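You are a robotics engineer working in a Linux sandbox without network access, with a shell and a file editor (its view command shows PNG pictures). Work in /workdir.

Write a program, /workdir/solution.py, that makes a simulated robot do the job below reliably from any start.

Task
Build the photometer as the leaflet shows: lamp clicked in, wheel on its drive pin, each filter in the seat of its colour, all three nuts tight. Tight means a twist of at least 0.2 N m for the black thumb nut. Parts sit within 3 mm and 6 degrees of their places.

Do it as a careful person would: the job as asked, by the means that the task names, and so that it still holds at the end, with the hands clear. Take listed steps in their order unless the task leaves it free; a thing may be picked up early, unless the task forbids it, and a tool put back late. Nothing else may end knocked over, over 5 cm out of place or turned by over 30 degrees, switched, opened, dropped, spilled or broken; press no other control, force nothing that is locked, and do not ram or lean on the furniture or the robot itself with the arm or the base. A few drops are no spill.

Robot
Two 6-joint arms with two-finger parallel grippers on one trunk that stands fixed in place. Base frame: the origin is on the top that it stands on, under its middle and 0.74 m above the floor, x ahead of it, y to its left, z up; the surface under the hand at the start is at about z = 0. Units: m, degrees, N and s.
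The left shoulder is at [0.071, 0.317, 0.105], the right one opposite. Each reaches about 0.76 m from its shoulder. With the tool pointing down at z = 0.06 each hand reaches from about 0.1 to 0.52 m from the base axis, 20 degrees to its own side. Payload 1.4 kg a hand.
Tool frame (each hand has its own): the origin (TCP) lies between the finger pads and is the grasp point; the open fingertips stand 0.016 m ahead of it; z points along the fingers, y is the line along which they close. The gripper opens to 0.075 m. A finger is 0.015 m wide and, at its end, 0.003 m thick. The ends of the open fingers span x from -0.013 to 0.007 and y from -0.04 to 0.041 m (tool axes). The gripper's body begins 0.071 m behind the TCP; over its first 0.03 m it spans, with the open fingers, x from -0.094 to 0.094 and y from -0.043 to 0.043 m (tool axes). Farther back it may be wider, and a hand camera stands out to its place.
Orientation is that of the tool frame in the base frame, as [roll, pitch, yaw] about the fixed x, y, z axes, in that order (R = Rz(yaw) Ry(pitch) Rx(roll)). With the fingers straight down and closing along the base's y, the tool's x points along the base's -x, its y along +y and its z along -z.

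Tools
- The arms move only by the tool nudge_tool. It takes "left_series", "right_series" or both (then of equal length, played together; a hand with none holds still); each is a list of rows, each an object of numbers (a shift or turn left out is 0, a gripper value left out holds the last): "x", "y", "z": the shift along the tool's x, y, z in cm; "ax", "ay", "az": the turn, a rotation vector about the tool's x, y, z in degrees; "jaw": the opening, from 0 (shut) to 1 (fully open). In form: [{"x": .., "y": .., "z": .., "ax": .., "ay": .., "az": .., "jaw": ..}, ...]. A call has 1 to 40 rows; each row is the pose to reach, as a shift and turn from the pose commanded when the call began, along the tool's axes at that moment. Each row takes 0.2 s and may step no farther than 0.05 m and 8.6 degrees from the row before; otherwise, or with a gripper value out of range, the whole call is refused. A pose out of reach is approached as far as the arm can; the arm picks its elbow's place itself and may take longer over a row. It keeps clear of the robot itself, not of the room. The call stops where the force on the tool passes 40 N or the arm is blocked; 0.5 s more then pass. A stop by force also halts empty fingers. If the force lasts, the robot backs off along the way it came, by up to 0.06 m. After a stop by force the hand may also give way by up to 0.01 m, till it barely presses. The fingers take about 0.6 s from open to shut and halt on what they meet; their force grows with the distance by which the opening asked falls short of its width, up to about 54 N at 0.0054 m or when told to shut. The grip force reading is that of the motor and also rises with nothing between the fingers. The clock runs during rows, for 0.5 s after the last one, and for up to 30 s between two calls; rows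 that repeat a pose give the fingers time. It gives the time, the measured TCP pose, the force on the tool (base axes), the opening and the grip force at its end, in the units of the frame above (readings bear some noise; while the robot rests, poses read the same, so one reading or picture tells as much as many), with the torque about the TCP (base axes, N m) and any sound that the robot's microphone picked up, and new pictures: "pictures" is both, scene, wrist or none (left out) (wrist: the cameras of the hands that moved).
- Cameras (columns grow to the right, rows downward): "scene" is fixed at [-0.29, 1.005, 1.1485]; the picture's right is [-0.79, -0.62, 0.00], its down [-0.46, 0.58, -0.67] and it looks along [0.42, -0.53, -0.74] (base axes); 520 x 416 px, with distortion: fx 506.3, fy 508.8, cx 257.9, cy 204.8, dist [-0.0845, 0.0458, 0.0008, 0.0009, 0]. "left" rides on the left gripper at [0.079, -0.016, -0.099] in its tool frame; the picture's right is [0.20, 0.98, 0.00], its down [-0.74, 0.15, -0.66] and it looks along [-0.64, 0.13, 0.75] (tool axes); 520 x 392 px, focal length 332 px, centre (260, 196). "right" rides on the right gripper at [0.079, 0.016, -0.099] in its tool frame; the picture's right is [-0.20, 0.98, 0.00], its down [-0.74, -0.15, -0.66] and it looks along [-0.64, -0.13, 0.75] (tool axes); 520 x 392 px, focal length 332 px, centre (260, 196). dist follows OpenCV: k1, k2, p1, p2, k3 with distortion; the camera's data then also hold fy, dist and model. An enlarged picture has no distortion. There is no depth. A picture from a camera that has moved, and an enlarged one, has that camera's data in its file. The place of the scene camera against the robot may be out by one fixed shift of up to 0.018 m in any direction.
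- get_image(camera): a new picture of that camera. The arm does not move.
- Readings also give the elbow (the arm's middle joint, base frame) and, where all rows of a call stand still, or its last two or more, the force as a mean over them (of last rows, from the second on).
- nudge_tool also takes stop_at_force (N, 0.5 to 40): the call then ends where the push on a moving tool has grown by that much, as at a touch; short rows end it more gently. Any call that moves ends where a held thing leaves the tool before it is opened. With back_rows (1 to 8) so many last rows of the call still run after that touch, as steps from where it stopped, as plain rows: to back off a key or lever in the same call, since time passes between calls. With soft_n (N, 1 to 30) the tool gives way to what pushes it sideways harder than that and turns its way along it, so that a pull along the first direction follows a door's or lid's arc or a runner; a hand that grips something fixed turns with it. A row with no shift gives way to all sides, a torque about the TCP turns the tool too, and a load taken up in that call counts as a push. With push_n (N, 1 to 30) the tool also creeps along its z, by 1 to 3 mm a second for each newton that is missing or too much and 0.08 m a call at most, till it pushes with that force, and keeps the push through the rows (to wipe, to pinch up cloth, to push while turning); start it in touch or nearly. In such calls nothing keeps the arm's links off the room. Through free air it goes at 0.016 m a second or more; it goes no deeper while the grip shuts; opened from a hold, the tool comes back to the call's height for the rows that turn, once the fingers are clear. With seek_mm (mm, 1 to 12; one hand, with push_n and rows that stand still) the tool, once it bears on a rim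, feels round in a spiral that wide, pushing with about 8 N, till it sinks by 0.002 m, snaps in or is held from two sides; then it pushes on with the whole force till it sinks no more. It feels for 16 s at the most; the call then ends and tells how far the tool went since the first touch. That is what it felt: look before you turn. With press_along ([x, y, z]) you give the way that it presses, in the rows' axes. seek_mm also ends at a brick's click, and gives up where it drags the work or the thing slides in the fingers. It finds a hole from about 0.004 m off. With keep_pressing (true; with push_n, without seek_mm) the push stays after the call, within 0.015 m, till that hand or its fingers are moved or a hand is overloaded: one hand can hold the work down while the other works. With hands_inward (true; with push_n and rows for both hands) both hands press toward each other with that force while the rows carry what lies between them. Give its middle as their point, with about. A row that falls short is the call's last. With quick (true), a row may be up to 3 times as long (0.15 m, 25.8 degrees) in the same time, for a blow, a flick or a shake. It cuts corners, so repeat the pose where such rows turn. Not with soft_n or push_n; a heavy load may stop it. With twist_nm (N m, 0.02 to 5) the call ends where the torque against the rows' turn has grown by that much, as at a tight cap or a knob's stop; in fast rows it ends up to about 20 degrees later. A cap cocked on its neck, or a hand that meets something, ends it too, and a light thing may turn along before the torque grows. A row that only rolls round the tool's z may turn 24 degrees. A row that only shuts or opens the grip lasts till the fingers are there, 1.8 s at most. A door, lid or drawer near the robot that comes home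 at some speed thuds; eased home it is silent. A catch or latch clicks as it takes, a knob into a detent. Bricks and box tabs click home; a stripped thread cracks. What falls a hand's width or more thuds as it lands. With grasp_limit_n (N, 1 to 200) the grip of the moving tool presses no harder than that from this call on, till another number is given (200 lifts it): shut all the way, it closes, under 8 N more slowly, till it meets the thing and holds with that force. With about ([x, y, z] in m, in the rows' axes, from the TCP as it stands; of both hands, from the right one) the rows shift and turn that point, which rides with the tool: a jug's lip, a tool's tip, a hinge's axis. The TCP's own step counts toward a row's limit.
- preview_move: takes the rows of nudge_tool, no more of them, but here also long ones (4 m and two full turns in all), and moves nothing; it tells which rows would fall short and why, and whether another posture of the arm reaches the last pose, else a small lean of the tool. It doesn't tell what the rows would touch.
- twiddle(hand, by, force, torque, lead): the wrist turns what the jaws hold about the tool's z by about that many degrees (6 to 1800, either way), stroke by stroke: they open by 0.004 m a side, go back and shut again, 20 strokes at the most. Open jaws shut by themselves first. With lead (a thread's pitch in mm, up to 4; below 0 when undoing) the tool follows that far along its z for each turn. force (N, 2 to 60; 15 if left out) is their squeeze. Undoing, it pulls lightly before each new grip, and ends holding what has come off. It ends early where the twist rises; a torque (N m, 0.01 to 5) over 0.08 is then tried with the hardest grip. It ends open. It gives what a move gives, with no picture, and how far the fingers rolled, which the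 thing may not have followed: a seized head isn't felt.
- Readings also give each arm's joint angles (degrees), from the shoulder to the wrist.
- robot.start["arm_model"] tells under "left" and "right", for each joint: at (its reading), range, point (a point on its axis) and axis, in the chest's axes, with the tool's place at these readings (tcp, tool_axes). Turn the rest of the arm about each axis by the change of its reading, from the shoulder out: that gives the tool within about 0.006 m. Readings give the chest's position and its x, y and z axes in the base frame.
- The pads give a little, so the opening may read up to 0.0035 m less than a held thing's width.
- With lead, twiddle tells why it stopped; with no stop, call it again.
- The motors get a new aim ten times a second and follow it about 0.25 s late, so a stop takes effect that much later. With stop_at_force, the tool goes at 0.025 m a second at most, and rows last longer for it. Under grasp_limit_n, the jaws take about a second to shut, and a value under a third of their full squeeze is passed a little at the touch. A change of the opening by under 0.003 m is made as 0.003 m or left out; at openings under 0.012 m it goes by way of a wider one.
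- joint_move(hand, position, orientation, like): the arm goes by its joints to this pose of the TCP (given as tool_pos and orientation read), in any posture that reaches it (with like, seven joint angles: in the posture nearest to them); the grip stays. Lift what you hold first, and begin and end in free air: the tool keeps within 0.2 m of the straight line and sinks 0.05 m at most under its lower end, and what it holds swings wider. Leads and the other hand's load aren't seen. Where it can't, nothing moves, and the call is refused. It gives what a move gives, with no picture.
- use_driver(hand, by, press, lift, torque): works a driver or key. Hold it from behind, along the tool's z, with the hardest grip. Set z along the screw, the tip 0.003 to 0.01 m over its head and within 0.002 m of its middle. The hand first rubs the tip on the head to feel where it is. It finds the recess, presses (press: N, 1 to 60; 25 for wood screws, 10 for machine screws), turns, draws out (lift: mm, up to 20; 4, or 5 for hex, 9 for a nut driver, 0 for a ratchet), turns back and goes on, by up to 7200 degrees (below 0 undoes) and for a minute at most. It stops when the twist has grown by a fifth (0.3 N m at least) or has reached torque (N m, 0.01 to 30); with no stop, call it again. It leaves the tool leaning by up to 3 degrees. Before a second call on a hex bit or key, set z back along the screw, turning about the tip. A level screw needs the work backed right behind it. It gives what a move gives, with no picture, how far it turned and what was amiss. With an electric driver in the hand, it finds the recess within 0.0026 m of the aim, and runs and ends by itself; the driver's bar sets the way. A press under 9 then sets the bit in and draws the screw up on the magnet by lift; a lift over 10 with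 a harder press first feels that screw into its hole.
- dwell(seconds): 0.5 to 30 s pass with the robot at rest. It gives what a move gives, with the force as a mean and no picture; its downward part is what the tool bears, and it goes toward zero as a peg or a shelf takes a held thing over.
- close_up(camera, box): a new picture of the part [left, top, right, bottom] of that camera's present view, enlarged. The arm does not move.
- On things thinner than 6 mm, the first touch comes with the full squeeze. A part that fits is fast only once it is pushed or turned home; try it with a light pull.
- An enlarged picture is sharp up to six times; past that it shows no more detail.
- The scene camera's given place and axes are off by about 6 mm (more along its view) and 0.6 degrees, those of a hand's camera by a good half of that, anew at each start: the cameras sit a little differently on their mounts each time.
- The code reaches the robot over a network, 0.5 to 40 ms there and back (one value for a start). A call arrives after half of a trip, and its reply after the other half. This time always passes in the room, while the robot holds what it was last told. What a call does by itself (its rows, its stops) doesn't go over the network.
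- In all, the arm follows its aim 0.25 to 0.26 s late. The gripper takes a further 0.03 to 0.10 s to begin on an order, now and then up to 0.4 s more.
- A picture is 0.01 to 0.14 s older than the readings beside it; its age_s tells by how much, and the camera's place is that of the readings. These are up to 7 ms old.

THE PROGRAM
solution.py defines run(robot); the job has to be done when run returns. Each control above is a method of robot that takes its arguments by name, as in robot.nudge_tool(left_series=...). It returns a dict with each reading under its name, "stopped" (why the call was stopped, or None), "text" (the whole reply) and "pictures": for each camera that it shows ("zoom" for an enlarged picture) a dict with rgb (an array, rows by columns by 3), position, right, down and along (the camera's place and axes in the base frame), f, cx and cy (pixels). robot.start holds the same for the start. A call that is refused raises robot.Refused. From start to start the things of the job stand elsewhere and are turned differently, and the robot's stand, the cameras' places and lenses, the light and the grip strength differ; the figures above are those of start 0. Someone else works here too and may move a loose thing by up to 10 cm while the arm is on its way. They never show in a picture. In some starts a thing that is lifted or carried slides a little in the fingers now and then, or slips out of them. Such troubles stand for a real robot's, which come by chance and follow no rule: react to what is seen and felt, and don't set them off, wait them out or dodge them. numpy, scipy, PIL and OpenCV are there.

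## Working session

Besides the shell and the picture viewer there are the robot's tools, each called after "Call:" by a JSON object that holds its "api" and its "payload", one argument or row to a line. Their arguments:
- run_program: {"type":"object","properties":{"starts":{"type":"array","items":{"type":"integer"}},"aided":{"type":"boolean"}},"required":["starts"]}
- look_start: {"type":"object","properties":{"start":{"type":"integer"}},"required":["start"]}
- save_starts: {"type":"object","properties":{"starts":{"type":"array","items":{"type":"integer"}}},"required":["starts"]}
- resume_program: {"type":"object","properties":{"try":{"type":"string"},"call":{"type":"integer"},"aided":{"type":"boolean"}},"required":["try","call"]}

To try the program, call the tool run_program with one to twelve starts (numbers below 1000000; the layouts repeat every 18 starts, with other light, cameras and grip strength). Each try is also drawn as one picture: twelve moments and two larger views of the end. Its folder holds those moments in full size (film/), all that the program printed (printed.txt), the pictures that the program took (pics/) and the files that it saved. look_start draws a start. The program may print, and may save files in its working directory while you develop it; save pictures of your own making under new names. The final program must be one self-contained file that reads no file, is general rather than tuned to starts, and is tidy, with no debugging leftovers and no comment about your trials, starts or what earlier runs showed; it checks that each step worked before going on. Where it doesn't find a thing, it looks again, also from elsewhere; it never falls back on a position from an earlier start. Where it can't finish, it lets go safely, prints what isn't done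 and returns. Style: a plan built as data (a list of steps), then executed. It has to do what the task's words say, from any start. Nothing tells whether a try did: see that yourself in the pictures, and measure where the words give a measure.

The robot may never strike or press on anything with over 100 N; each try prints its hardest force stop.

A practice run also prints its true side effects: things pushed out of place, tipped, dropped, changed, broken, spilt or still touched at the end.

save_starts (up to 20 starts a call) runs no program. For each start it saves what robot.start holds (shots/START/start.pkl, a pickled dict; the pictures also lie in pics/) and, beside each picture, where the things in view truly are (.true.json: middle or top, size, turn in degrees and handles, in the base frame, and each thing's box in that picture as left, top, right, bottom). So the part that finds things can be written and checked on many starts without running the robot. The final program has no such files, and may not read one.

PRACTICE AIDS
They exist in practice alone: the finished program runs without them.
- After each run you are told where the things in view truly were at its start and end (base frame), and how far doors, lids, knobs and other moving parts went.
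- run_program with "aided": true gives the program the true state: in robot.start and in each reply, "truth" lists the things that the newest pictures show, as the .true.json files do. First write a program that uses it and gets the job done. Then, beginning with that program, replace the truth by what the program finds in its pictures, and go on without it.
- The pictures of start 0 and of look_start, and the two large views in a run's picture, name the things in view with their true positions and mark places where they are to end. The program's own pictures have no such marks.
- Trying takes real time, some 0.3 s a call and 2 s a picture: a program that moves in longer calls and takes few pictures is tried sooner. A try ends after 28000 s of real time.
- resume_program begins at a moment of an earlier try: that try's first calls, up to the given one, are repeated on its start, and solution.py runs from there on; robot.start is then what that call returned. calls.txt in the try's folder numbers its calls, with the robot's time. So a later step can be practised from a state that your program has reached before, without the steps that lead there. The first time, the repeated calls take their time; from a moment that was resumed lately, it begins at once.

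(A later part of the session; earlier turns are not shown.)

```bash
cd /workdir/dev/src; cat 00_head.py 10_geometry.py 40_arm.py 45_moves.py
```

```text
"""Builds the photometer in the leaflet's order, guided by the two hand cameras.

Lengths are in millimetres, poses are 4 x 4 matrices, and angles are radians
unless they are written as constants times DEG.
"""
from contextlib import suppress
from dataclasses import dataclass, field
from functools import cache, cached_property

import cv2
import numpy as np
from numpy.linalg import inv, norm
from scipy.ndimage import grey_closing
from scipy.optimize import least_squares
from scipy.sparse import csr_matrix, vstack
from scipy.spatial import ConvexHull
from scipy.spatial.transform import Rotation

cv2.setNumThreads(1)
DEG = np.pi / 180


# ------------------------------------------------------------------ geometry

def turn(axis, angle):
    """Pose(s) turned about axis 0, 1 or 2."""
    angle = np.asarray(angle, float)
    i, j = (axis + 1) % 3, (axis + 2) % 3
    pose = np.zeros(angle.shape + (4, 4)) + np.eye(4)
    pose[..., i, i] = pose[..., j, j] = np.cos(angle)
    pose[..., j, i], pose[..., i, j] = np.sin(angle), -np.sin(angle)
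    return pose


def shift(x=0.0, y=0.0, z=0.0):
    """Pose(s) shifted without a turn."""
    place = np.stack(np.broadcast_arrays(x, y, z), -1)
    pose = np.zeros(place.shape[:-1] + (4, 4)) + np.eye(4)
    pose[..., :3, 3] = place
    return pose


def twisted(twist):
    """The pose given by a shift and a rotation vector."""
    pose = shift(*twist[:3])
    pose[:3, :3] = Rotation.from_rotvec(twist[3:]).as_matrix()
    return pose


def twist_of(pose):
    """Shift and rotation vector of one pose or of a row of poses."""
    return np.concatenate([pose[..., :3, 3], Rotation.from_matrix(pose[..., :3, :3]).as_rotvec()], -1)


def carried(pose, points):
    """Points taken from the frame of the pose(s) into the parent frame."""
    return points @ np.swapaxes(pose[..., :3, :3], -1, -2) + pose[..., None, :3, 3]


def yaw_of(pose):
    return np.arctan2(pose[..., 1, 0], pose[..., 0, 0])


def lean_of(pose):
    return np.arccos(np.clip(pose[..., 2, 2], -1, 1))


def levelled(pose):
    return shift(*pose[:3, 3]) @ turn(2, yaw_of(pose))


def wrapped(angle, period=2 * np.pi):
    return (angle + period / 2) % period - period / 2


def circle(radius, z, count, at=(0, 0)):
    angle = np.arange(count) * 2 * np.pi / count
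    return np.c_[at[0] + radius * np.cos(angle), at[1] + radius * np.sin(angle), np.full(count, z)]


class Shape:
    """A thing's visible edges and its solid pieces, in its own frame."""

    def __init__(self):
        self.edges = np.zeros((0, 3, 3))  # point, direction, and the side it is seen from
        self.walls, self.drums, self.blocks = [], [], []

    def rim(self, radius, z, facing=0, at=(0, 0)):
        """A level circle; facing 1 keeps only the half toward the eye, -1 the other half."""
        count = int(np.clip(5 * radius, 20, 100))
        out = circle(1, 0, count)
        return self._add(circle(radius, z, count, at), np.cross([0, 0, 1], out), facing * out)

    def underside(self, *radii, z=0):
        """Level circles that show only from below."""
        for radius in radii:
            out = circle(1, 0, int(np.clip(5 * radius, 20, 100)))
            self._add(radius * out + (0, 0, z), np.cross([0, 0, 1], out), (0, 0, -1))
        return self

    def line(self, start, end, facing=(0, 0, 0), step=4):
        span = np.subtract(end, start)
        count = max(3, int(norm(span) / step))
        return self._add(start + np.outer((np.arange(count) + 0.5) / count, span), span / norm(span), facing)

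    def wall(self, radius, low, high, at=(0, 0)):
        """The two outlines of an upright cylinder."""
        self.walls.append((np.array(at), radius, np.linspace(low, high, int(4 + (high - low) / 3))))
        return self

    def drum(self, radius, low, high, at=(0, 0)):
        """A solid upright cylinder."""
        self.drums.append((np.array(at), radius, low, high))
        return self

    def block(self, corners):
        """A convex solid."""
        self.blocks.append(np.unique(ConvexHull(corners).equations.round(6), axis=0))
        return self

    def box(self, xs, ys, zs):
        return self.block([(x, y, z) for x in xs for y in ys for z in zs])

    def _add(self, *columns):
        self.edges = np.concatenate([self.edges, np.stack(np.broadcast_arrays(*columns), 1)])
        return self

    @cached_property
    def points(self):
        """Points all over the shape."""
        return np.vstack([self.edges[::3, 0]] + [circle(radius, z, 10, at) for at, radius, low, high in self.drums
                                                 for z in np.linspace(low, high, 2 + int((high - low) / 20))])

    def outline(self, eye):
        """Points and directions of the edges that face the eye and are not hidden by the shape."""
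        point, direction, facing = self.edges.transpose(1, 0, 2)
        sight = (eye - point) / norm(eye - point, axis=1, keepdims=True)
        seen = (facing * sight).sum(1) >= 0.08 * norm(facing, axis=1)
        points, directions = [point[seen]], [direction[seen]]
        for at, radius, heights in self.walls:
            away = eye[:2] - at
            for side in (-1, 1):
                angle = np.arctan2(away[1], away[0]) + side * np.arccos(radius / max(radius, norm(away)))
                points.append(circle(0, 0, len(heights), at + radius * np.array([np.cos(angle), np.sin(angle)])))
                points[-1][:, 2] = heights
                directions.append(np.tile([0, 0, 1.0], (len(heights), 1)))
        points, directions = np.vstack(points), np.vstack(directions)
        seen = ~self.hides(points, eye, -0.3)
        return points[seen], directions[seen]

    def hides(self, points, eye, margin):
        """Which points have a solid, grown by the margin, between them and the eye."""
        hidden = np.zeros(len(points), bool)
        ray = eye - points + 1e-9
        for at, radius, low, high in self.drums:
            ends = (np.array([[low - margin], [high + margin]]) - points[:, 2]) / ray[:, 2]
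            enter, leave = np.clip(np.sort(ends, 0), 0, 1)
            start = points[:, :2] - at
            nearest = np.clip(-(start * ray[:, :2]).sum(1) / (ray[:, :2] ** 2).sum(1), enter, leave)
            hidden |= (leave > enter) & (norm(start + nearest[:, None] * ray[:, :2], axis=1) < radius + margin)
        for planes in self.blocks:
            rate = ray @ planes[:, :3].T
            crossing = (margin - points @ planes[:, :3].T - planes[:, 3]) / rate
            enter = np.where(rate < 0, crossing, 0).max(1).clip(0)
            hidden |= np.where(rate > 0, crossing, 1).min(1).clip(max=1) > enter
        return hidden

    def distance(self, points):
        """How far each point is, at least, from the solids; below zero inside."""
        gaps = [np.maximum(norm(points[..., :2] - at, axis=-1) - radius,
                           np.maximum(low - points[..., 2], points[..., 2] - high))
                for at, radius, low, high in self.drums]
        gaps += [(points @ planes[:, :3].T + planes[:, 3]).max(-1) for planes in self.blocks]
        return np.min(gaps, 0)


# ---------------------------------------------------------------------- arms

JOINT_LOW = np.array([-140, -85, 24, -88, -85, -118]) * DEG
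JOINT_HIGH = np.array([140, 115, 172, 88, 85, 118]) * DEG
FULL_OPENING = 75.0


class Chain:
    """The arm as a turntable, three parallel joints and a wrist that swings and rolls."""

    def __init__(self, model, chest):
        points, axes = 1000 * (np.array(model["point"]) + chest), np.array(model["axis"])
        wrist = points[5] + axes[5] * np.dot(points[6] - points[5], axes[5])
        forearm = points[4] - points[3]
        self.axis = points[0, :2]
        self.shoulder = norm((points[1] - points[0])[:2]), points[1, 2]
        self.links = norm([points[3] - points[1], forearm, wrist - points[4]], axis=1)
        self.bend = (model["at"][1] + model["at"][3]) * DEG - np.arctan2(norm(forearm[:2]), forearm[2])
        self.tip = np.array(model["tool_axes"]) @ (1000 * (np.array(model["tcp"]) + chest) - wrist)

    def pitches(self, joints):
        return np.cumsum(joints[..., 1:4], -1) - [0, self.bend, 0]

    def pose(self, joints):
        pitch = self.pitches(joints)
        wrist = shift(self.shoulder[0] + np.sin(pitch) @ self.links, 0, self.shoulder[1] + np.cos(pitch) @ self.links)
        return (shift(*self.axis) @ turn(2, joints[..., 0]) @ wrist @ turn(1, pitch[..., 2])
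                @ turn(0, joints[..., 4]) @ turn(2, joints[..., 5]) @ shift(*self.tip))

    def joints(self, pose):
        """Joint angles for the pose(s); out of reach, the elbow comes out straight."""
        upper, fore, hand = self.links
        wrist = (pose @ shift(*-self.tip))[..., :3, 3] - [*self.axis, self.shoulder[1]]
        bearing = np.arctan2(wrist[..., 1], wrist[..., 0])
        local = turn(2, -bearing) @ pose
        pitch = np.arctan2(local[..., 0, 2], local[..., 2, 2]) % (2 * np.pi)
        out = norm(wrist[..., :2], axis=-1) - self.shoulder[0] - hand * np.sin(pitch)
        up = wrist[..., 2] - hand * np.cos(pitch)
        elbow = np.arccos(np.clip((out ** 2 + up ** 2 - upper ** 2 - fore ** 2) / (2 * upper * fore), -1, 1))
        lean = np.arctan2(out, up) - np.arctan2(fore * np.sin(elbow), upper + fore * np.cos(elbow))
        return np.stack([bearing, lean, elbow + self.bend, pitch - lean - elbow - self.bend,
                         -np.arcsin(np.clip(local[..., 1, 2], -1, 1)),
                         np.arctan2(local[..., 1, 0], local[..., 1, 1])], -1)



def pose_read(reply, side):
    pose = shift(*np.multiply(reply[side + "_tool_pos"], 1000))
    pose[:3, :3] = Rotation.from_euler("xyz", reply[side + "_orientation"], degrees=True).as_matrix()
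    return pose


def camera_read(data):
    pose = shift(*np.multiply(data["position"], 1000))
    pose[:3, :3] = Rotation.from_matrix(np.c_[data["right"], data["down"], data["along"]]).as_matrix()
    return pose


class Calibration:
    """Where an arm's tool and camera truly are: its stand, its joints' zeros and its camera all sit a little off."""
    SPREAD = np.array([(3, 3, 3, DEG, DEG, DEG),
                       (0.3 * DEG, DEG, 1.5 * DEG, 3 * DEG, 3 * DEG, 3 * DEG),
                       (2.5, 2.5, 3, 0.35 * DEG, 0.35 * DEG, 0.35 * DEG)])

    def __init__(self, start, side):
        self.chain = Chain(start["arm_model"][side], start["chest position"])
        self.given_camera = inv(pose_read(start, side)) @ camera_read(start["pictures"][side])
        self.base_views, self.finger_view = [], None
        self.set(np.zeros(18))

    def set(self, errors):
        self.errors = errors
        stand, self.zeros, camera = errors.reshape(3, 6) * self.SPREAD
        self.stand = shift(*self.chain.axis) @ twisted(stand) @ shift(*-self.chain.axis)
        self.camera = self.given_camera @ twisted(camera)

    def tool(self, joints):
        return self.stand @ self.chain.pose(joints + self.zeros)

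    def joints(self, tool):
        return self.chain.joints(inv(self.stand) @ tool) - self.zeros

    @staticmethod
    def weights(found, shift_noise, turn_noise):
        """Turns the twist by which a fitted pose is missed into a multiple of its noise."""
        noise = np.diag(np.repeat([shift_noise, turn_noise * DEG], 3) ** 2)
        return inv(np.linalg.cholesky(noise + 9 * inv(found.certainty + 1e-3 * np.eye(6))))

    def add_fingers(self, pictures):
        """The fingers are the one dark thing that stays in place while the hand moves."""
        bright = dict(pictures[0].data, rgb=np.sort([picture.data["rgb"] for picture in pictures], 0)[-2])
        found = fit(open_fingers(), np.eye(4), slack(3, 0.5), [Picture(bright, self.given_camera)])
        if found.good(0.6):
            self.finger_view = inv(self.given_camera) @ found.pose, self.weights(found, 0.2, 0.2)

    def add_base(self, joints, eye, found):
        self.base_views.append((joints, inv(eye) @ found.pose, self.weights(found, 0.6, 0.15)))

    def misfit(self, base):
        """How badly the views so far agree with the errors as they are set, and with the base at that pose."""
        misses = [np.zeros(0)]
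        if self.finger_view:
            misses.append(self.finger_view[1] @ twist_of(self.camera @ self.finger_view[0]))
        if self.base_views:
            joints, seen, weights = map(np.array, zip(*self.base_views))
            twists = twist_of(inv(base) @ self.tool(joints) @ self.camera @ seen)
            misses.append(np.einsum("nij,nj->ni", weights, twists).ravel())
        misses = np.concatenate(misses)
        return np.r_[self.errors, misses / (1 + (misses / 3) ** 2) ** 0.25]


def calibrate(calibrations, base):
    """Solves for all arms' errors together with the pose of the base, which it returns."""
    def misfit(values):
        for calibration, errors in zip(calibrations, values[3:].reshape(-1, 18)):
            calibration.set(errors)
        return np.concatenate([calibration.misfit(placed(values)) for calibration in calibrations])

    def placed(values):
        return base @ shift(*values[:2]) @ turn(2, values[2] * DEG)

    best = least_squares(misfit, np.r_[0, 0, 0, np.ravel([each.errors for each in calibrations])], method="lm",
                         x_scale=1.0, xtol=1e-4, ftol=1e-5).x
    misfit(best)
    return placed(best)


DEPTH = 400  # how far ahead of the robot the hands go on their way from one place to another


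class Trouble(Exception):
    """Something went wrong that another attempt may mend."""


class Stuck(Exception):
    """The job cannot go on."""


def clearance(points, things):
    """For each row of points, how far each point is from the table and the things, up to 40."""
    gaps = np.minimum(points[..., 2], 40)
    for thing in things:
        offset = points - thing.place
        near = (offset[..., 2] < thing.kind.height + 40) & (norm(offset[..., :2], axis=-1) < thing.kind.radius + 40)
        if near.any():
            gaps[near] = np.minimum(gaps[near], thing.distance(points[near]))
    return gaps


def joint_room(joints):
    """How far the joint that is nearest to a limit is from it."""
    return np.minimum(joints - JOINT_LOW, JOINT_HIGH - joints).min(-1)


class Arm:
    """One arm: its moves between true poses, its fingers and its camera."""
    TUCKED = np.array([-10, 75, 80, 0]) * DEG  # the four middle joints with the hand high up

    def __init__(self, robot, side):
        self.robot, self.side, self.reply = robot, side, robot.start
        self.calibration = Calibration(robot.start, side)
        self.chain = self.calibration.chain
        self.aim = pose_read(self.reply, side)  # what the last order comes to in free air, as it would be read
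        self.neighbour = Thing(OTHER_ARM, shift(*self.chain.axis * (1, -1)))
        self.grey, self.snapped = None, False
        self.held = None  # a thing with its pose in the tool's frame
        self.caution = 1.0  # the share of the usual margins that it keeps

    @property
    def joints(self):
        return self.chain.joints(pose_read(self.reply, self.side))

    @property
    def tool(self):
        return self.calibration.tool(self.joints)

    @property
    def opening(self):
        return 1000 * self.reply[self.side + "_opening"]

    @property
    def aimed(self):
        return self.calibration.tool(self.chain.joints(self.aim))

    @property
    def push(self):
        return self.reply[self.side + "_wrist_force"][2]

    @property
    def twist(self):
        return self.reply[self.side + "_ft_torque"][2]

    @property
    def grips(self):
        """Whether the fingers are as far apart as the held part is wide."""
        return abs(self.opening - self.held.kind.grip[0] + 1.5) < 3.5

    def check_grip(self):
        if not self.grips:
            raise Trouble(f"the fingers do not hold the {self.held.kind.name}")

    def posture(self, *degrees):
        """Joint angles, given for the right arm and mirrored for the left."""
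        return np.multiply(degrees, DEG) * ([-1, 1, 1, 1, -1, -1] if self.side == "left" else 1)

    def play(self, joints, opening=None, touching=False, **options):
        """Runs one row for each set of joint angles.

        In free air the rows start from where the arm is, which takes up its lag; in touch, from the last order.
        """
        origin = self.aim if touching else pose_read(self.reply, self.side)
        lead = self.between(self.chain.joints(origin), joints[0], 46)[:-1]
        poses = self.chain.pose(np.array([*lead, *joints]))
        for first in range(0, len(poses), 40):
            twists = twist_of(inv(origin) @ poses[first:first + 40]) / [10, 10, 10, DEG, DEG, DEG]
            rows = [dict(zip(("x", "y", "z", "ax", "ay", "az"), row)) for row in twists.tolist()]
            if opening is not None:
                widths = np.pad(np.broadcast_to(opening, len(joints)), (len(lead), 0), "edge")
                for row, width in zip(rows, widths[first:]):
                    row["jaw"] = float(np.clip(width / FULL_OPENING, 0, 1))
            self.reply = self.robot.nudge_tool(**{self.side + "_series": rows}, **options)
            origin = self.aim = poses[first:first + 40][-1]
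            self.snapped |= "snap" in self.reply["text"]
            if self.reply["stopped"] or "out of reach" in self.reply["text"]:
                origin = self.aim = pose_read(self.reply, self.side)
            if self.reply["stopped"]:
                if self.held and "left the tool" in self.reply["stopped"]:
                    raise Trouble(f"the {self.held.kind.name} slipped out")
                return False
        return True

    def paced(self, joints, stride):
        """Rows along a path of joint angles, none longer than the stride."""
        poses = self.chain.pose(joints)
        steps = twist_of(inv(poses[:-1]) @ poses[1:])
        length = np.cumsum([0, *np.maximum(norm(steps[:, :3], axis=1) / stride, norm(steps[:, 3:], axis=1) / (8 * DEG))])
        marks = np.linspace(0, length[-1], int(length[-1]) + 2)[1:]
        return list(np.column_stack([np.interp(marks, length, angles) for angles in joints.T]))

    def between(self, start, end, stride):
        return self.paced(np.linspace(start, end, 25), stride)

    def line(self, start, end, stride):
        """Joint angles that take the tool along a straight line."""
        twist = twist_of(inv(start) @ end)
        count = int(max(norm(twist[:3]) / stride, norm(twist[3:]) / (6 * DEG))) + 1
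        return self.calibration.joints(np.array([start @ twisted(twist * (i + 1) / count) for i in range(count)]))

    def run(self, joints, opening=None):
        """Plays rows through free air."""
        if not self.play([*joints, joints[-1]], opening):
            raise Trouble(f"a move was stopped: {self.reply['stopped']}")
        if abs(self.joints - joints[-1]).max() > 12 * DEG:
            raise Trouble("a move fell short")

    def move(self, goal, stride=12):
        """A short straight move through free air."""
        joints = self.line(self.tool, goal, stride)
        if joint_room(joints).min() < -2 * DEG:
            raise Trouble("a pose is out of reach")
        self.run(joints)

    def settle(self, goal, tolerance=0.8, point=(0, 0, 12), tries=5):
        """Moves, and corrects for the lag, till a point that rides with the tool is where the goal has it."""
        for _ in range(tries):
            self.move(goal)
            miss = twist_of(inv(goal @ shift(*point)) @ self.tool @ shift(*point))
            if norm(miss[:3]) < tolerance and norm(miss[3:]) < 1.2 * DEG:
                break
        return norm(miss[:3])

    def rest(self):
        """Waits till the joints have stopped creeping."""
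        for _ in range(4):
            before = self.joints
            self.reply = self.robot.dwell(seconds=0.5)
            if abs(self.joints - before).max() < 0.15 * DEG:
                break

    def set_fingers(self, opening, **options):
        self.play([self.joints], opening, **options)

    def feel_for_hole(self):
        """Presses the held part lightly on the rim where it stands, and spirals round till it sinks."""
        self.play([self.joints] * 2, push_n=5, seek_mm=4, press_along=(-self.tool[2, :3]).tolist())
        self.aim = pose_read(self.reply, self.side)

    def gaps(self, tools, things, opening, with_held=True):
        """For each tool pose and each point of the hand, the room round it beyond what the arm's errors ask for."""
        points = hand_points(opening, self.side)
        if self.held and with_held:
            points = np.vstack([points, self.held.points])
        return (clearance(carried(tools, points), [*things, self.neighbour])
                - 0.06 * self.caution * norm(points - [0, 0, 12], axis=1))

    def raised(self, tool, height):
        """Joint angles for the tool that much higher, leaning outward as little as the wrist allows."""
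        place = tool[:3, 3]
        frame = shift(*place) @ turn(2, np.arctan2(*(place[:2] - self.chain.axis)[::-1]))
        joints = self.calibration.joints(shift(z=height) @ frame @ turn(1, -np.arange(0, 50, 2) * DEG) @ inv(frame) @ tool)
        return np.clip(joints[np.minimum(joint_room(joints), DEG).argmax()], JOINT_LOW, JOINT_HIGH)

    def travel(self, goal, things, opening=None):
        """Goes to these joint angles by the lowest way that keeps clear of the things."""
        ends, ways = (self.joints, goal), []
        width = max(self.opening, opening or 0)
        tools = self.calibration.tool(np.array(ends))
        wanted = min(15, self.gaps(tools, things, width).min() - 1)
        for height, tuck, unroll in ((0, 0, 0), (30, 0, 0), (60, 0, 0), (40, 0.3, 0), (60, 0.6, 0), (60, 1, 0), (60, 1, 1)):
            up = np.array([self.raised(tool, height) for tool in tools])
            high = up + np.c_[[0, 0], tuck * (self.TUCKED - up[:, 1:5]), -unroll * up[:, 5]]
            corners = [ends[0], *([up[0]] * (height > 0)), *(list(high) * (tuck > 0)), *([up[1]] * (height > 0)), goal]
            dense = sum((self.between(a, b, 10) for a, b in zip(corners, corners[1:])), [])
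            ways.append((self.gaps(self.calibration.tool(np.array(dense)), things, width).min(), corners))
            if ways[-1][0] >= wanted:
                break
        gap, corners = max(ways, key=lambda way: way[0])
        if gap < min(0, wanted):
            raise Trouble("no way is clear")
        self.run(sum((self.between(a, b, 45) + [b] for a, b in zip(corners, corners[1:])), []), opening)

    def convey(self, goal, things):
        """Carries the held part to a pose: level, away from the backdrop, and as low as the things on the way allow."""
        grip, start = inv(self.held.pose), self.tool @ self.held.pose
        corners = [self.raised(pose @ grip, 0) for pose in (shift(min(0, DEPTH - start[0, 3])) @ start, goal)]
        joints = [self.joints, *self.between(self.joints, corners[0], 10), *self.between(*corners, 10), corners[1]]
        parts = self.calibration.tool(np.array(joints)) @ self.held.pose
        up = np.einsum("nij,nj->ni", parts[:, :3, :3], np.linspace(start[2, :3], goal[2, :3], len(parts)))
        parts[:, :3, :3] = Rotation.from_rotvec(np.cross(up, [0, 0, 1])).as_matrix() @ parts[:, :3, :3]
        parts[:, 0, 3] = np.minimum(parts[:, 0, 3], np.maximum(DEPTH, np.minimum.accumulate(parts[:, 0, 3])))
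        parts[0], parts[-1] = start, goal
        lifts = 25 - carried(parts, self.held.kind.shape.points)[..., 2].min(1)
        lifts[[0, -1]] = np.maximum(lifts[[0, -1]], 0)
        apart = norm(parts[:, None, :2, 3] - parts[:, :2, 3], axis=2)
        movable = [thing for thing in things if thing.kind.height < 200]
        for _ in range(30):
            lifts = (parts[:, 2, 3] + lifts - apart).max(1) - parts[:, 2, 3]
            joints = np.array([self.raised(part @ grip, lift) for part, lift in zip(parts, lifts)])
            lacking = 14 - self.gaps(self.calibration.tool(joints), movable, self.opening).min(1)
            if lacking.max() < 0:
                break
            lifts += np.where(lacking < 0, 0, lacking + 2)
        gaps = self.gaps(self.calibration.tool(joints), things, self.opening).min(1)
        blocked = lacking.max() > 5 or gaps.min() < min(0, gaps[0], gaps[-1]) - 3
        rise, descent = (np.array([self.raised(pose @ grip, z) for z in np.linspace(0, 30 if blocked else lift, 12)])
                         for pose, lift in ((start, lifts[0]), (goal, lifts[-1])))
        rows = [*self.paced(rise, 8), rise[-1]]
        if blocked:
            self.run(rows)
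            self.travel(descent[-1], things)
        self.run(([] if blocked else [*rows, *self.paced(joints, 22), joints[-1]]) + self.paced(descent[::-1], 8))
        self.check_grip()

    def picture(self, data, joints=None, opening=None):
        tool = self.tool if joints is None else self.calibration.tool(joints)
        hand = hand_shape(self.opening if opening is None else opening)
        return Picture(data, tool @ self.calibration.camera, (hand, tool), self.grey)

    def look(self):
        return self.picture(self.robot.get_image(camera=self.side)["pictures"][self.side])

    def close_up(self, points):
        """An enlarged picture of the part of the view that holds the points."""
        view = self.picture(self.robot.start["pictures"][self.side])
        pixels = view.project(points)
        half = max(44, *(np.ptp(pixels, axis=0) / 2 + 12) * (1, 4 / 3)) * np.array([1, 0.75])
        half = np.minimum(half, view.size / 2 - 1)
        middle = np.clip((pixels.min(0) + pixels.max(0)) / 2, half, view.size - half)
        box = np.r_[middle - half, middle + half].astype(int).tolist()
        return self.picture(self.robot.close_up(camera=self.side, box=box)["pictures"]["zoom"])

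    def viewpoints(self, point, things, count):
        """Joint angles, as unlike each other as may be, from which the camera sees the point above the fingers."""
        bearing = np.arctan2(*(point[:2] - self.chain.axis)[::-1]) / DEG
        low, high = (bearing - 40, -25, 40, 40, -25, -112), (bearing + 40, 60, 140, 84, 25, 112)
        joints = np.random.default_rng(0).uniform(low, high, (30000, 6)) * DEG
        tools = self.calibration.tool(joints)
        sight = carried(inv(tools @ self.calibration.camera), point[None])[:, 0]
        across, down, away = sight[:, 0] / sight[:, 2], sight[:, 1] / sight[:, 2], sight[:, 2]
        fine = ((away > 0) & (abs(across) < 0.3) & (abs(down + 0.3) < 0.13) & (joint_room(joints) > 3 * DEG)
                & (tools[:, 2, 3] > 150) & (tools[:, 0, 3] < DEPTH + 20) & (tools[:, 2, 2] < -0.8))
        near = np.flatnonzero(fine)[np.argsort(away[fine])[:300]]
        joints = joints[near[self.gaps(tools[near], things, FULL_OPENING).min(1) > 25][:150]] if len(near) else joints[:0]
        chosen = list(joints[:1])
        while 0 < len(chosen) < min(count, len(joints)):
            unlike = norm((joints[:, None] - chosen) * (2, 1, 1, 1, 2, 1), axis=2).min(1)
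            chosen.append(joints[unlike.argmax()])
        return sorted(chosen, key=lambda each: each[5])
```

```bash
cd /workdir/dev/src; cat 50_plan.py 60_builder.py 90_run.py
```

```text
# ------------------------------------------------------------------ the plan

@dataclass(eq=False)
class Step:
    """One part and where it goes."""
    kind: Kind
    guide: Kind  # the piece of the photometer on which its place lies
    at: tuple  # where its foot comes to lie on the guide
    travel: float  # how far it slides down from the first touch
    stop: float = 0  # how far above its place it comes to rest before it is fastened
    fastening: str = ""  # "click" or "screw"
    ledge: float = 0  # how far above its place it may catch on the way down
    askew: float = 90 * DEG  # how far off its length the fingers may close, for the camera to see both its ends


PLAN = [
    Step(PLUG, BASE, (*STUD, 32), 6, 4, "click"),
    Step(DIFFUSER, BASE, (*STUD, 37.3), 11),
    Step(WHEEL, BASE, (*SPINDLE, 56), 32),
    Step(NUT, WHEEL, (0, 0, 20), 12, 8.5, "screw"),
    *[Step(FILTERS[colour], WHEEL, (*at, 4), 5) for colour, at in SEATS.items()],
    *[Step(SPACER, BASE, (*at, 32), 68) for at in POSTS],
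    Step(BRIDGE, BASE, (*STUD, 80), 20, ledge=6, askew=25 * DEG),
    *[Step(NUT, BASE, (*at, 88), 12, 8.5, "screw") for at in POSTS],
    Step(VIAL, BRIDGE, (0, 0, 8), 16),
    Step(HOOD, BRIDGE, (0, 0, 8), 53, ledge=16),
]


# --------------------------------------------------------------------- grips

TILTS = np.arange(-40, 41, 5) * DEG  # about the line along which the fingers close; above zero the camera rises
ALL_TILTS = np.arange(-180, 180, 5) * DEG
HEADINGS = np.arange(0, 360, 10) * DEG
STROKE = 35 * DEG  # how far the hand must be able to turn a nut to either side of its heading
PLAY = 8  # room between each finger and a part that it is about to take


def grip_poses(kind, tilts=TILTS):
    """The tool in the frame of a part that it holds, for each tilt and heading."""
    poses = turn(0, np.pi) @ turn(1, tilts) @ shift(z=-12)
    lowest = carried(poses, np.array([(-5, 0, 16.3), (6.3, 0, 16.3)]))[..., 2].min(1)
    heights = np.where(abs(tilts) < 46 * DEG, kind.grip[1] - lowest, min(kind.grip[1] + 4, kind.height - 8))
    return turn(2, HEADINGS) @ (shift(z=heights) @ poses)[:, None]


def effort(arm, pose, grips, lift, opening, things, stroke=0.0):
    """For each tilt and heading of the grips, how awkward it is to hold a part at the pose and up to the lift above it."""
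    moves = [(0, 0), (lift / 2, 0), (lift, 0)] + [(z, angle) for z in (0, 12) for angle in (-stroke, stroke) if stroke]
    tools = np.stack([shift(z=z) @ pose @ turn(2, angle) @ grips for z, angle in moves], -3)
    room = joint_room(arm.calibration.joints(tools)).min(-1) / DEG
    cost, able = np.full(room.shape, np.inf), (room > 1.5) & (tools[..., 0, 2, 2] < -0.5)
    upper = hand_points(opening, arm.side)[:, 2] < 0
    for tilt in np.flatnonzero(able.any(1)):
        gaps = arm.gaps(tools[tilt, able[tilt]], things, opening, with_held=False).min(1).clip(0)
        rated = 4 / room[tilt, able[tilt]] + 4 / (gaps.min(1) + 1) + 15 / (gaps[:, upper].min(1) + 1)
        cost[tilt, able[tilt]] = np.where(gaps.min(1) > 0.5, rated, np.inf)
    return cost


@dataclass
class Carry:
    """How one arm takes a part from where it is to where it goes."""
    cost: float
    arm: Arm
    grip: np.ndarray  # the tool in the part's frame
    spin: float = None  # its turn about its own axis beyond that of its place; None if it is to be set down first


def best_carry(arm, kind, taking, putting):
    """The easiest carry, given the effort at both ends."""
    apart = HEADINGS[None] - HEADINGS[:, None]
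    allowed = abs(wrapped(apart, kind.period)) < DEG if kind.period else np.ones(apart.shape, bool)
    cost = (taking[:, :, None] + putting[:, None, :] + np.where(allowed, 0, np.inf)
            + (TILTS[:, None, None] / (20 * DEG)) ** 2)
    tilt, first, second = np.unravel_index(cost.argmin(), cost.shape)
    return Carry(cost.min(), arm, grip_poses(kind)[tilt, first], apart[first, second])


# ---------------------------------------------------------- knowing the table

PARKED = (-50, -10, 75, 85, 0, 110)  # joint angles of the right arm, in degrees
SURVEY = ([(bearing, -10, 75, 85, 0, 110) for bearing in (-50, -20, 10, 40)]
          + [(bearing, -15, 85, 85, 10, -110) for bearing in (55, 20, -15, -50, -85)])
LOOKOUTS = [np.array([x, y, 10.0]) for x in (60, 210, 360, 510) for y in range(-700, 701, 200)]


class Scout:
    """Keeps track of where everything is."""

    def __init__(self, robot):
        self.arms = [Arm(robot, side) for side in ("left", "right")]
        self.arm = self.arms[0]  # the one whose turn it is
        self.fixed = [Thing(POLE, np.eye(4))] + [Thing(SHOULDER, shift(*arm.chain.axis)) for arm in self.arms]
        self.built, self.loose = [], []
        self.misses = []  # things that were looked for in vain
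        self.bare = None

    def room(self, without=None):
        return [thing for thing in self.fixed + self.built + self.loose if thing is not without]

    def pieces(self, *kinds):
        return [thing for thing in self.built if thing.kind in kinds]

    def piece(self, kind):
        return self.pieces(kind)[0]

    def target(self, step):
        return self.piece(step.guide).pose @ shift(*step.at)

    def park(self, arm):
        if abs(arm.joints - arm.posture(*PARKED)).max() > 10 * DEG:
            arm.travel(arm.posture(*PARKED), self.room())

    def take_turn(self, arm):
        if arm is not self.arm:
            self.park(self.arm)
        self.arm = arm

    def shoot(self, arm, stop):
        """(arm, joint angles, picture data) at these joint angles."""
        self.take_turn(arm)
        arm.travel(stop, self.room(), FULL_OPENING)
        arm.rest()
        return arm, arm.joints, arm.look().data

    def survey(self, arm):
        """Takes pictures all round, and learns from them the camera's colours and place, and where the base is."""
        shots = [self.shoot(arm, arm.posture(*stop)) for stop in SURVEY]
        arm.grey = table_grey([arm.picture(data) for _, _, data in shots])
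        pictures = [arm.picture(data, joints) for _, joints, data in shots]
        arm.calibration.add_fingers(pictures)
        for (_, joints, _), picture in zip(shots, pictures):
            found = find_base(picture)
            picture.forget()
            if found:
                arm.calibration.add_base(joints, picture.eye, found)
                self.built = [Thing(BASE, shift(*found.pose[:2, 3]) @ turn(2, yaw_of(found.pose)))]
        return shots

    def study_base(self, arm):
        """Calibrates the arm by looking at the base from all sides."""
        base, shots = self.piece(BASE), []
        for stop in arm.viewpoints(base.place + (0, 0, 45), self.room(), 6):
            shots.append(self.shoot(arm, stop))
            picture = arm.picture(shots[-1][2])
            found = find_base(picture, base.pose) or find_base(picture)
            if found:
                arm.calibration.add_base(arm.joints, picture.eye, found)
                self.calibrate()
        return shots

    def calibrate(self):
        base = self.piece(BASE)
        base.pose = calibrate([arm.calibration for arm in self.arms], base.pose)

    def get_bearings(self):
        """Finds the base, calibrates both arms on it, and finds the loose parts."""
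        for arm in self.arms:
            arm.travel(np.r_[arm.joints[0], arm.TUCKED, 0], self.room())
        self.park(self.arms[1])
        shots = self.survey(self.arms[0]) + self.survey(self.arms[1])
        if not self.built:
            raise Trouble("the base is not in sight")
        self.calibrate()
        shots += self.study_base(self.arms[1]) + self.study_base(self.arms[0])
        pictures = [arm.picture(data, joints, FULL_OPENING) for arm, joints, data in shots]
        self.loose = [Thing(step.kind, self.piece(BASE).pose, lost=True) for step in PLAN]
        self.update(pictures)
        self.bare = bare_table(pictures)
        self.fixed += backdrop(self.bare, self.loose)
        return True

    def missed(self, thing):
        """How often such a thing was looked for in vain at this place."""
        return sum(miss.kind is thing.kind and norm(miss.place - thing.place) < 10 for miss in self.misses)

    def update(self, pictures):
        """Notes where the pictures show the parts that stand on the table or are lost."""
        open_ = [thing for thing in self.loose if thing.lost or not thing.tumbled
                 and any(picture.sees(thing.points).all() for picture in pictures)]
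        found = find_things([thing.kind for thing in open_], pictures,
                            [thing for thing in self.room() if thing not in open_], lambda new: self.missed(new) < 3)
        pairs = [(norm(new.place - old.place), old, new) for old in open_ for new in found if old.kind is new.kind]
        for distance, old, new in sorted(pairs, key=lambda pair: pair[0]):
            if old in open_ and new in found and (old.lost or distance < 130):
                old.pose, old.lost = new.pose, old.tumbled
                open_.remove(old), found.remove(new)

    def measure(self, thing, picture, error, quality=0.45):
        """Corrects the pose of a loose part from a picture, and returns the fit."""
        others = [other.solid for other in self.known(thing.place, 150) if other is not thing]
        spin = error if thing.kind.period else 0.01
        spread = (slack((error, error, 2), (0.3, 0.3, spin)) if thing.upright
                  else slack(error, (error, error, spin), thing.kind.middle))
        laid = fit(thing.kind.shape, thing.pose, spread, [picture], others, 1)
        if laid.good(quality):
            thing.pose = levelled(laid.pose) if thing.upright else laid.pose
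        return laid

    def lose(self, thing):
        thing.lost = True
        self.misses.append(Thing(thing.kind, thing.pose))
        raise Trouble(f"the {thing.kind.name} is not where it was")

    def look_round(self, thing):
        """Makes sure that the part below the hand and its neighbours are still where they were."""
        picture = self.arm.look()
        if not self.measure(thing, picture, 5).good(0.45):
            self.lose(thing)
        if thing.kind in FILTERS.values() and not thing.tumbled and picture.likeness(thing.kind, thing.pose[None])[0] < 0.25:
            self.lose(thing)
        for other in self.loose:
            if other is not thing and norm(other.place - thing.place) < 130 and picture.shows(other.points).all():
                laid = self.measure(other, picture, 3)
                if laid.count > 40 and laid.quality < 0.3 and not self.missed(other):
                    self.lose(other)

    def look_closely(self, thing):
        if not self.measure(thing, self.arm.close_up(thing.points), 1.5, 0.33).good(0.33):
            self.lose(thing)

    def views(self, point, count):
        """Brings a camera to one view of the point after the other."""
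        arm = min(self.arms, key=lambda arm: norm(arm.chain.axis - point[:2]))
        for stop in arm.viewpoints(point, self.room(), count):
            with suppress(Trouble):
                yield arm.picture(self.shoot(arm, stop)[2])

    def known(self, point, radius):
        """The things that are known to be about that near to the point."""
        return [thing for thing in self.room()
                if not thing.lost and norm((thing.place - point)[:2]) < radius + thing.kind.radius / 2]

    def in_reach(self, point):
        return 120 < min(norm(point[:2] - arm.chain.axis) for arm in self.arms) < 600

    def examine(self, thing, lead, quality):
        """Looks closely from three sides whether a lost part lies about there. If so, notes how it lies."""
        kind, pictures, laid = thing.kind, [], Fit(lead.pose)
        for _ in self.views(lead.middle, 3):
            ball = Thing(kind, laid.pose).middle + (kind.reach + 12) * np.r_[np.eye(3), -np.eye(3)]
            pictures.append(self.arm.close_up(ball))
            laid = recognised(kind, pictures, [lead.pose, laid.pose][:len(pictures)], self.known(lead.place, 200))
            if not laid.good(quality - 0.12, 12):
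                break
        if laid.good(quality):
            thing.pose = laid.pose @ kind.flip if kind is SPACER and lean_of(laid.pose) > 100 * DEG else laid.pose
            thing.pose = levelled(thing.pose) if lean_of(thing.pose) < 6 * DEG else thing.pose
            thing.lost, thing.tumbled = False, not thing.upright or thing.place[2] > 12

    def leads(self, thing, step):
        """Where a lost part might be: in its place, where it was let go, round there, and all over the table."""
        kind, last = thing.kind, Thing(thing.kind, thing.pose)
        if thing.tumbled:
            if kind is step.kind and norm((self.target(step) - last.pose)[:2, 3]) < 60:
                yield shift(z=max(step.stop, step.ledge) / 2) @ self.target(step)
            yield last.pose
        below = np.r_[last.place[:2], min(last.place[2], 50) / 2]
        for point in [below, *sorted(LOOKOUTS, key=lambda point: norm(point - below))]:
            pictures = list(self.views(point, 2))
            self.update(pictures)
            yield thing.pose
            hints = sum((glimpses(kind, picture, self.known(point, 600), 3, np.pi) for picture in pictures), [])
            yield from [pose for _, pose in sorted(hints, key=lambda hint: -hint[0])[:4]]

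    def search(self, thing, step):
        """Follows up the leads till a lost part is found; in a second round a poorer likeness will do."""
        for quality in (0.5, 0.4):
            tried = []
            for lead in (Thing(thing.kind, pose) for pose in self.leads(thing, step)):
                if thing.lost and self.in_reach(lead.middle) and all(norm(lead.middle - other.middle) > 12 for other in tried):
                    tried.append(lead)
                    self.examine(thing, lead, quality)
                if not thing.lost:
                    return
        raise Stuck(f"the {thing.kind.name} is nowhere to be seen")


# ------------------------------------------------------------------- the job

def persist(robot, builder, action, *arguments):
    """Repeats an action till it tells that it has worked."""
    for count in range(12):
        builder.unrest = min(count, 4)
        try:
            if action(*arguments):
                return
        except (Trouble, robot.Refused) as trouble:
            print(f"Trying again: {trouble}.")
    raise Stuck("too many attempts have failed")


def withdraw(robot, builder, step):
    """Puts down what a hand still holds, and takes both hands out of the way."""
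    actions = [lambda: builder.arm.held and builder.arm.grips and builder.set_down(step),
               lambda: builder.arm.held and builder.let_go(),
               lambda: builder.park(builder.arm)]
    for action in actions:
        try:
            action()
        except (Trouble, Stuck, robot.Refused) as trouble:
            print(f"While withdrawing: {trouble}.")


def run(robot):
    builder, to_do = Builder(robot), list(PLAN)
    try:
        persist(robot, builder, builder.get_bearings)
        while to_do:
            persist(robot, builder, builder.attempt, to_do[0])
            to_do.pop(0)
        print("The photometer is built.")
    except Stuck as reason:
        print(f"Stopped, because {reason}. Not put in: {', '.join(step.kind.name for step in to_do)}.")
    withdraw(robot, builder, to_do[0] if to_do else None)
```

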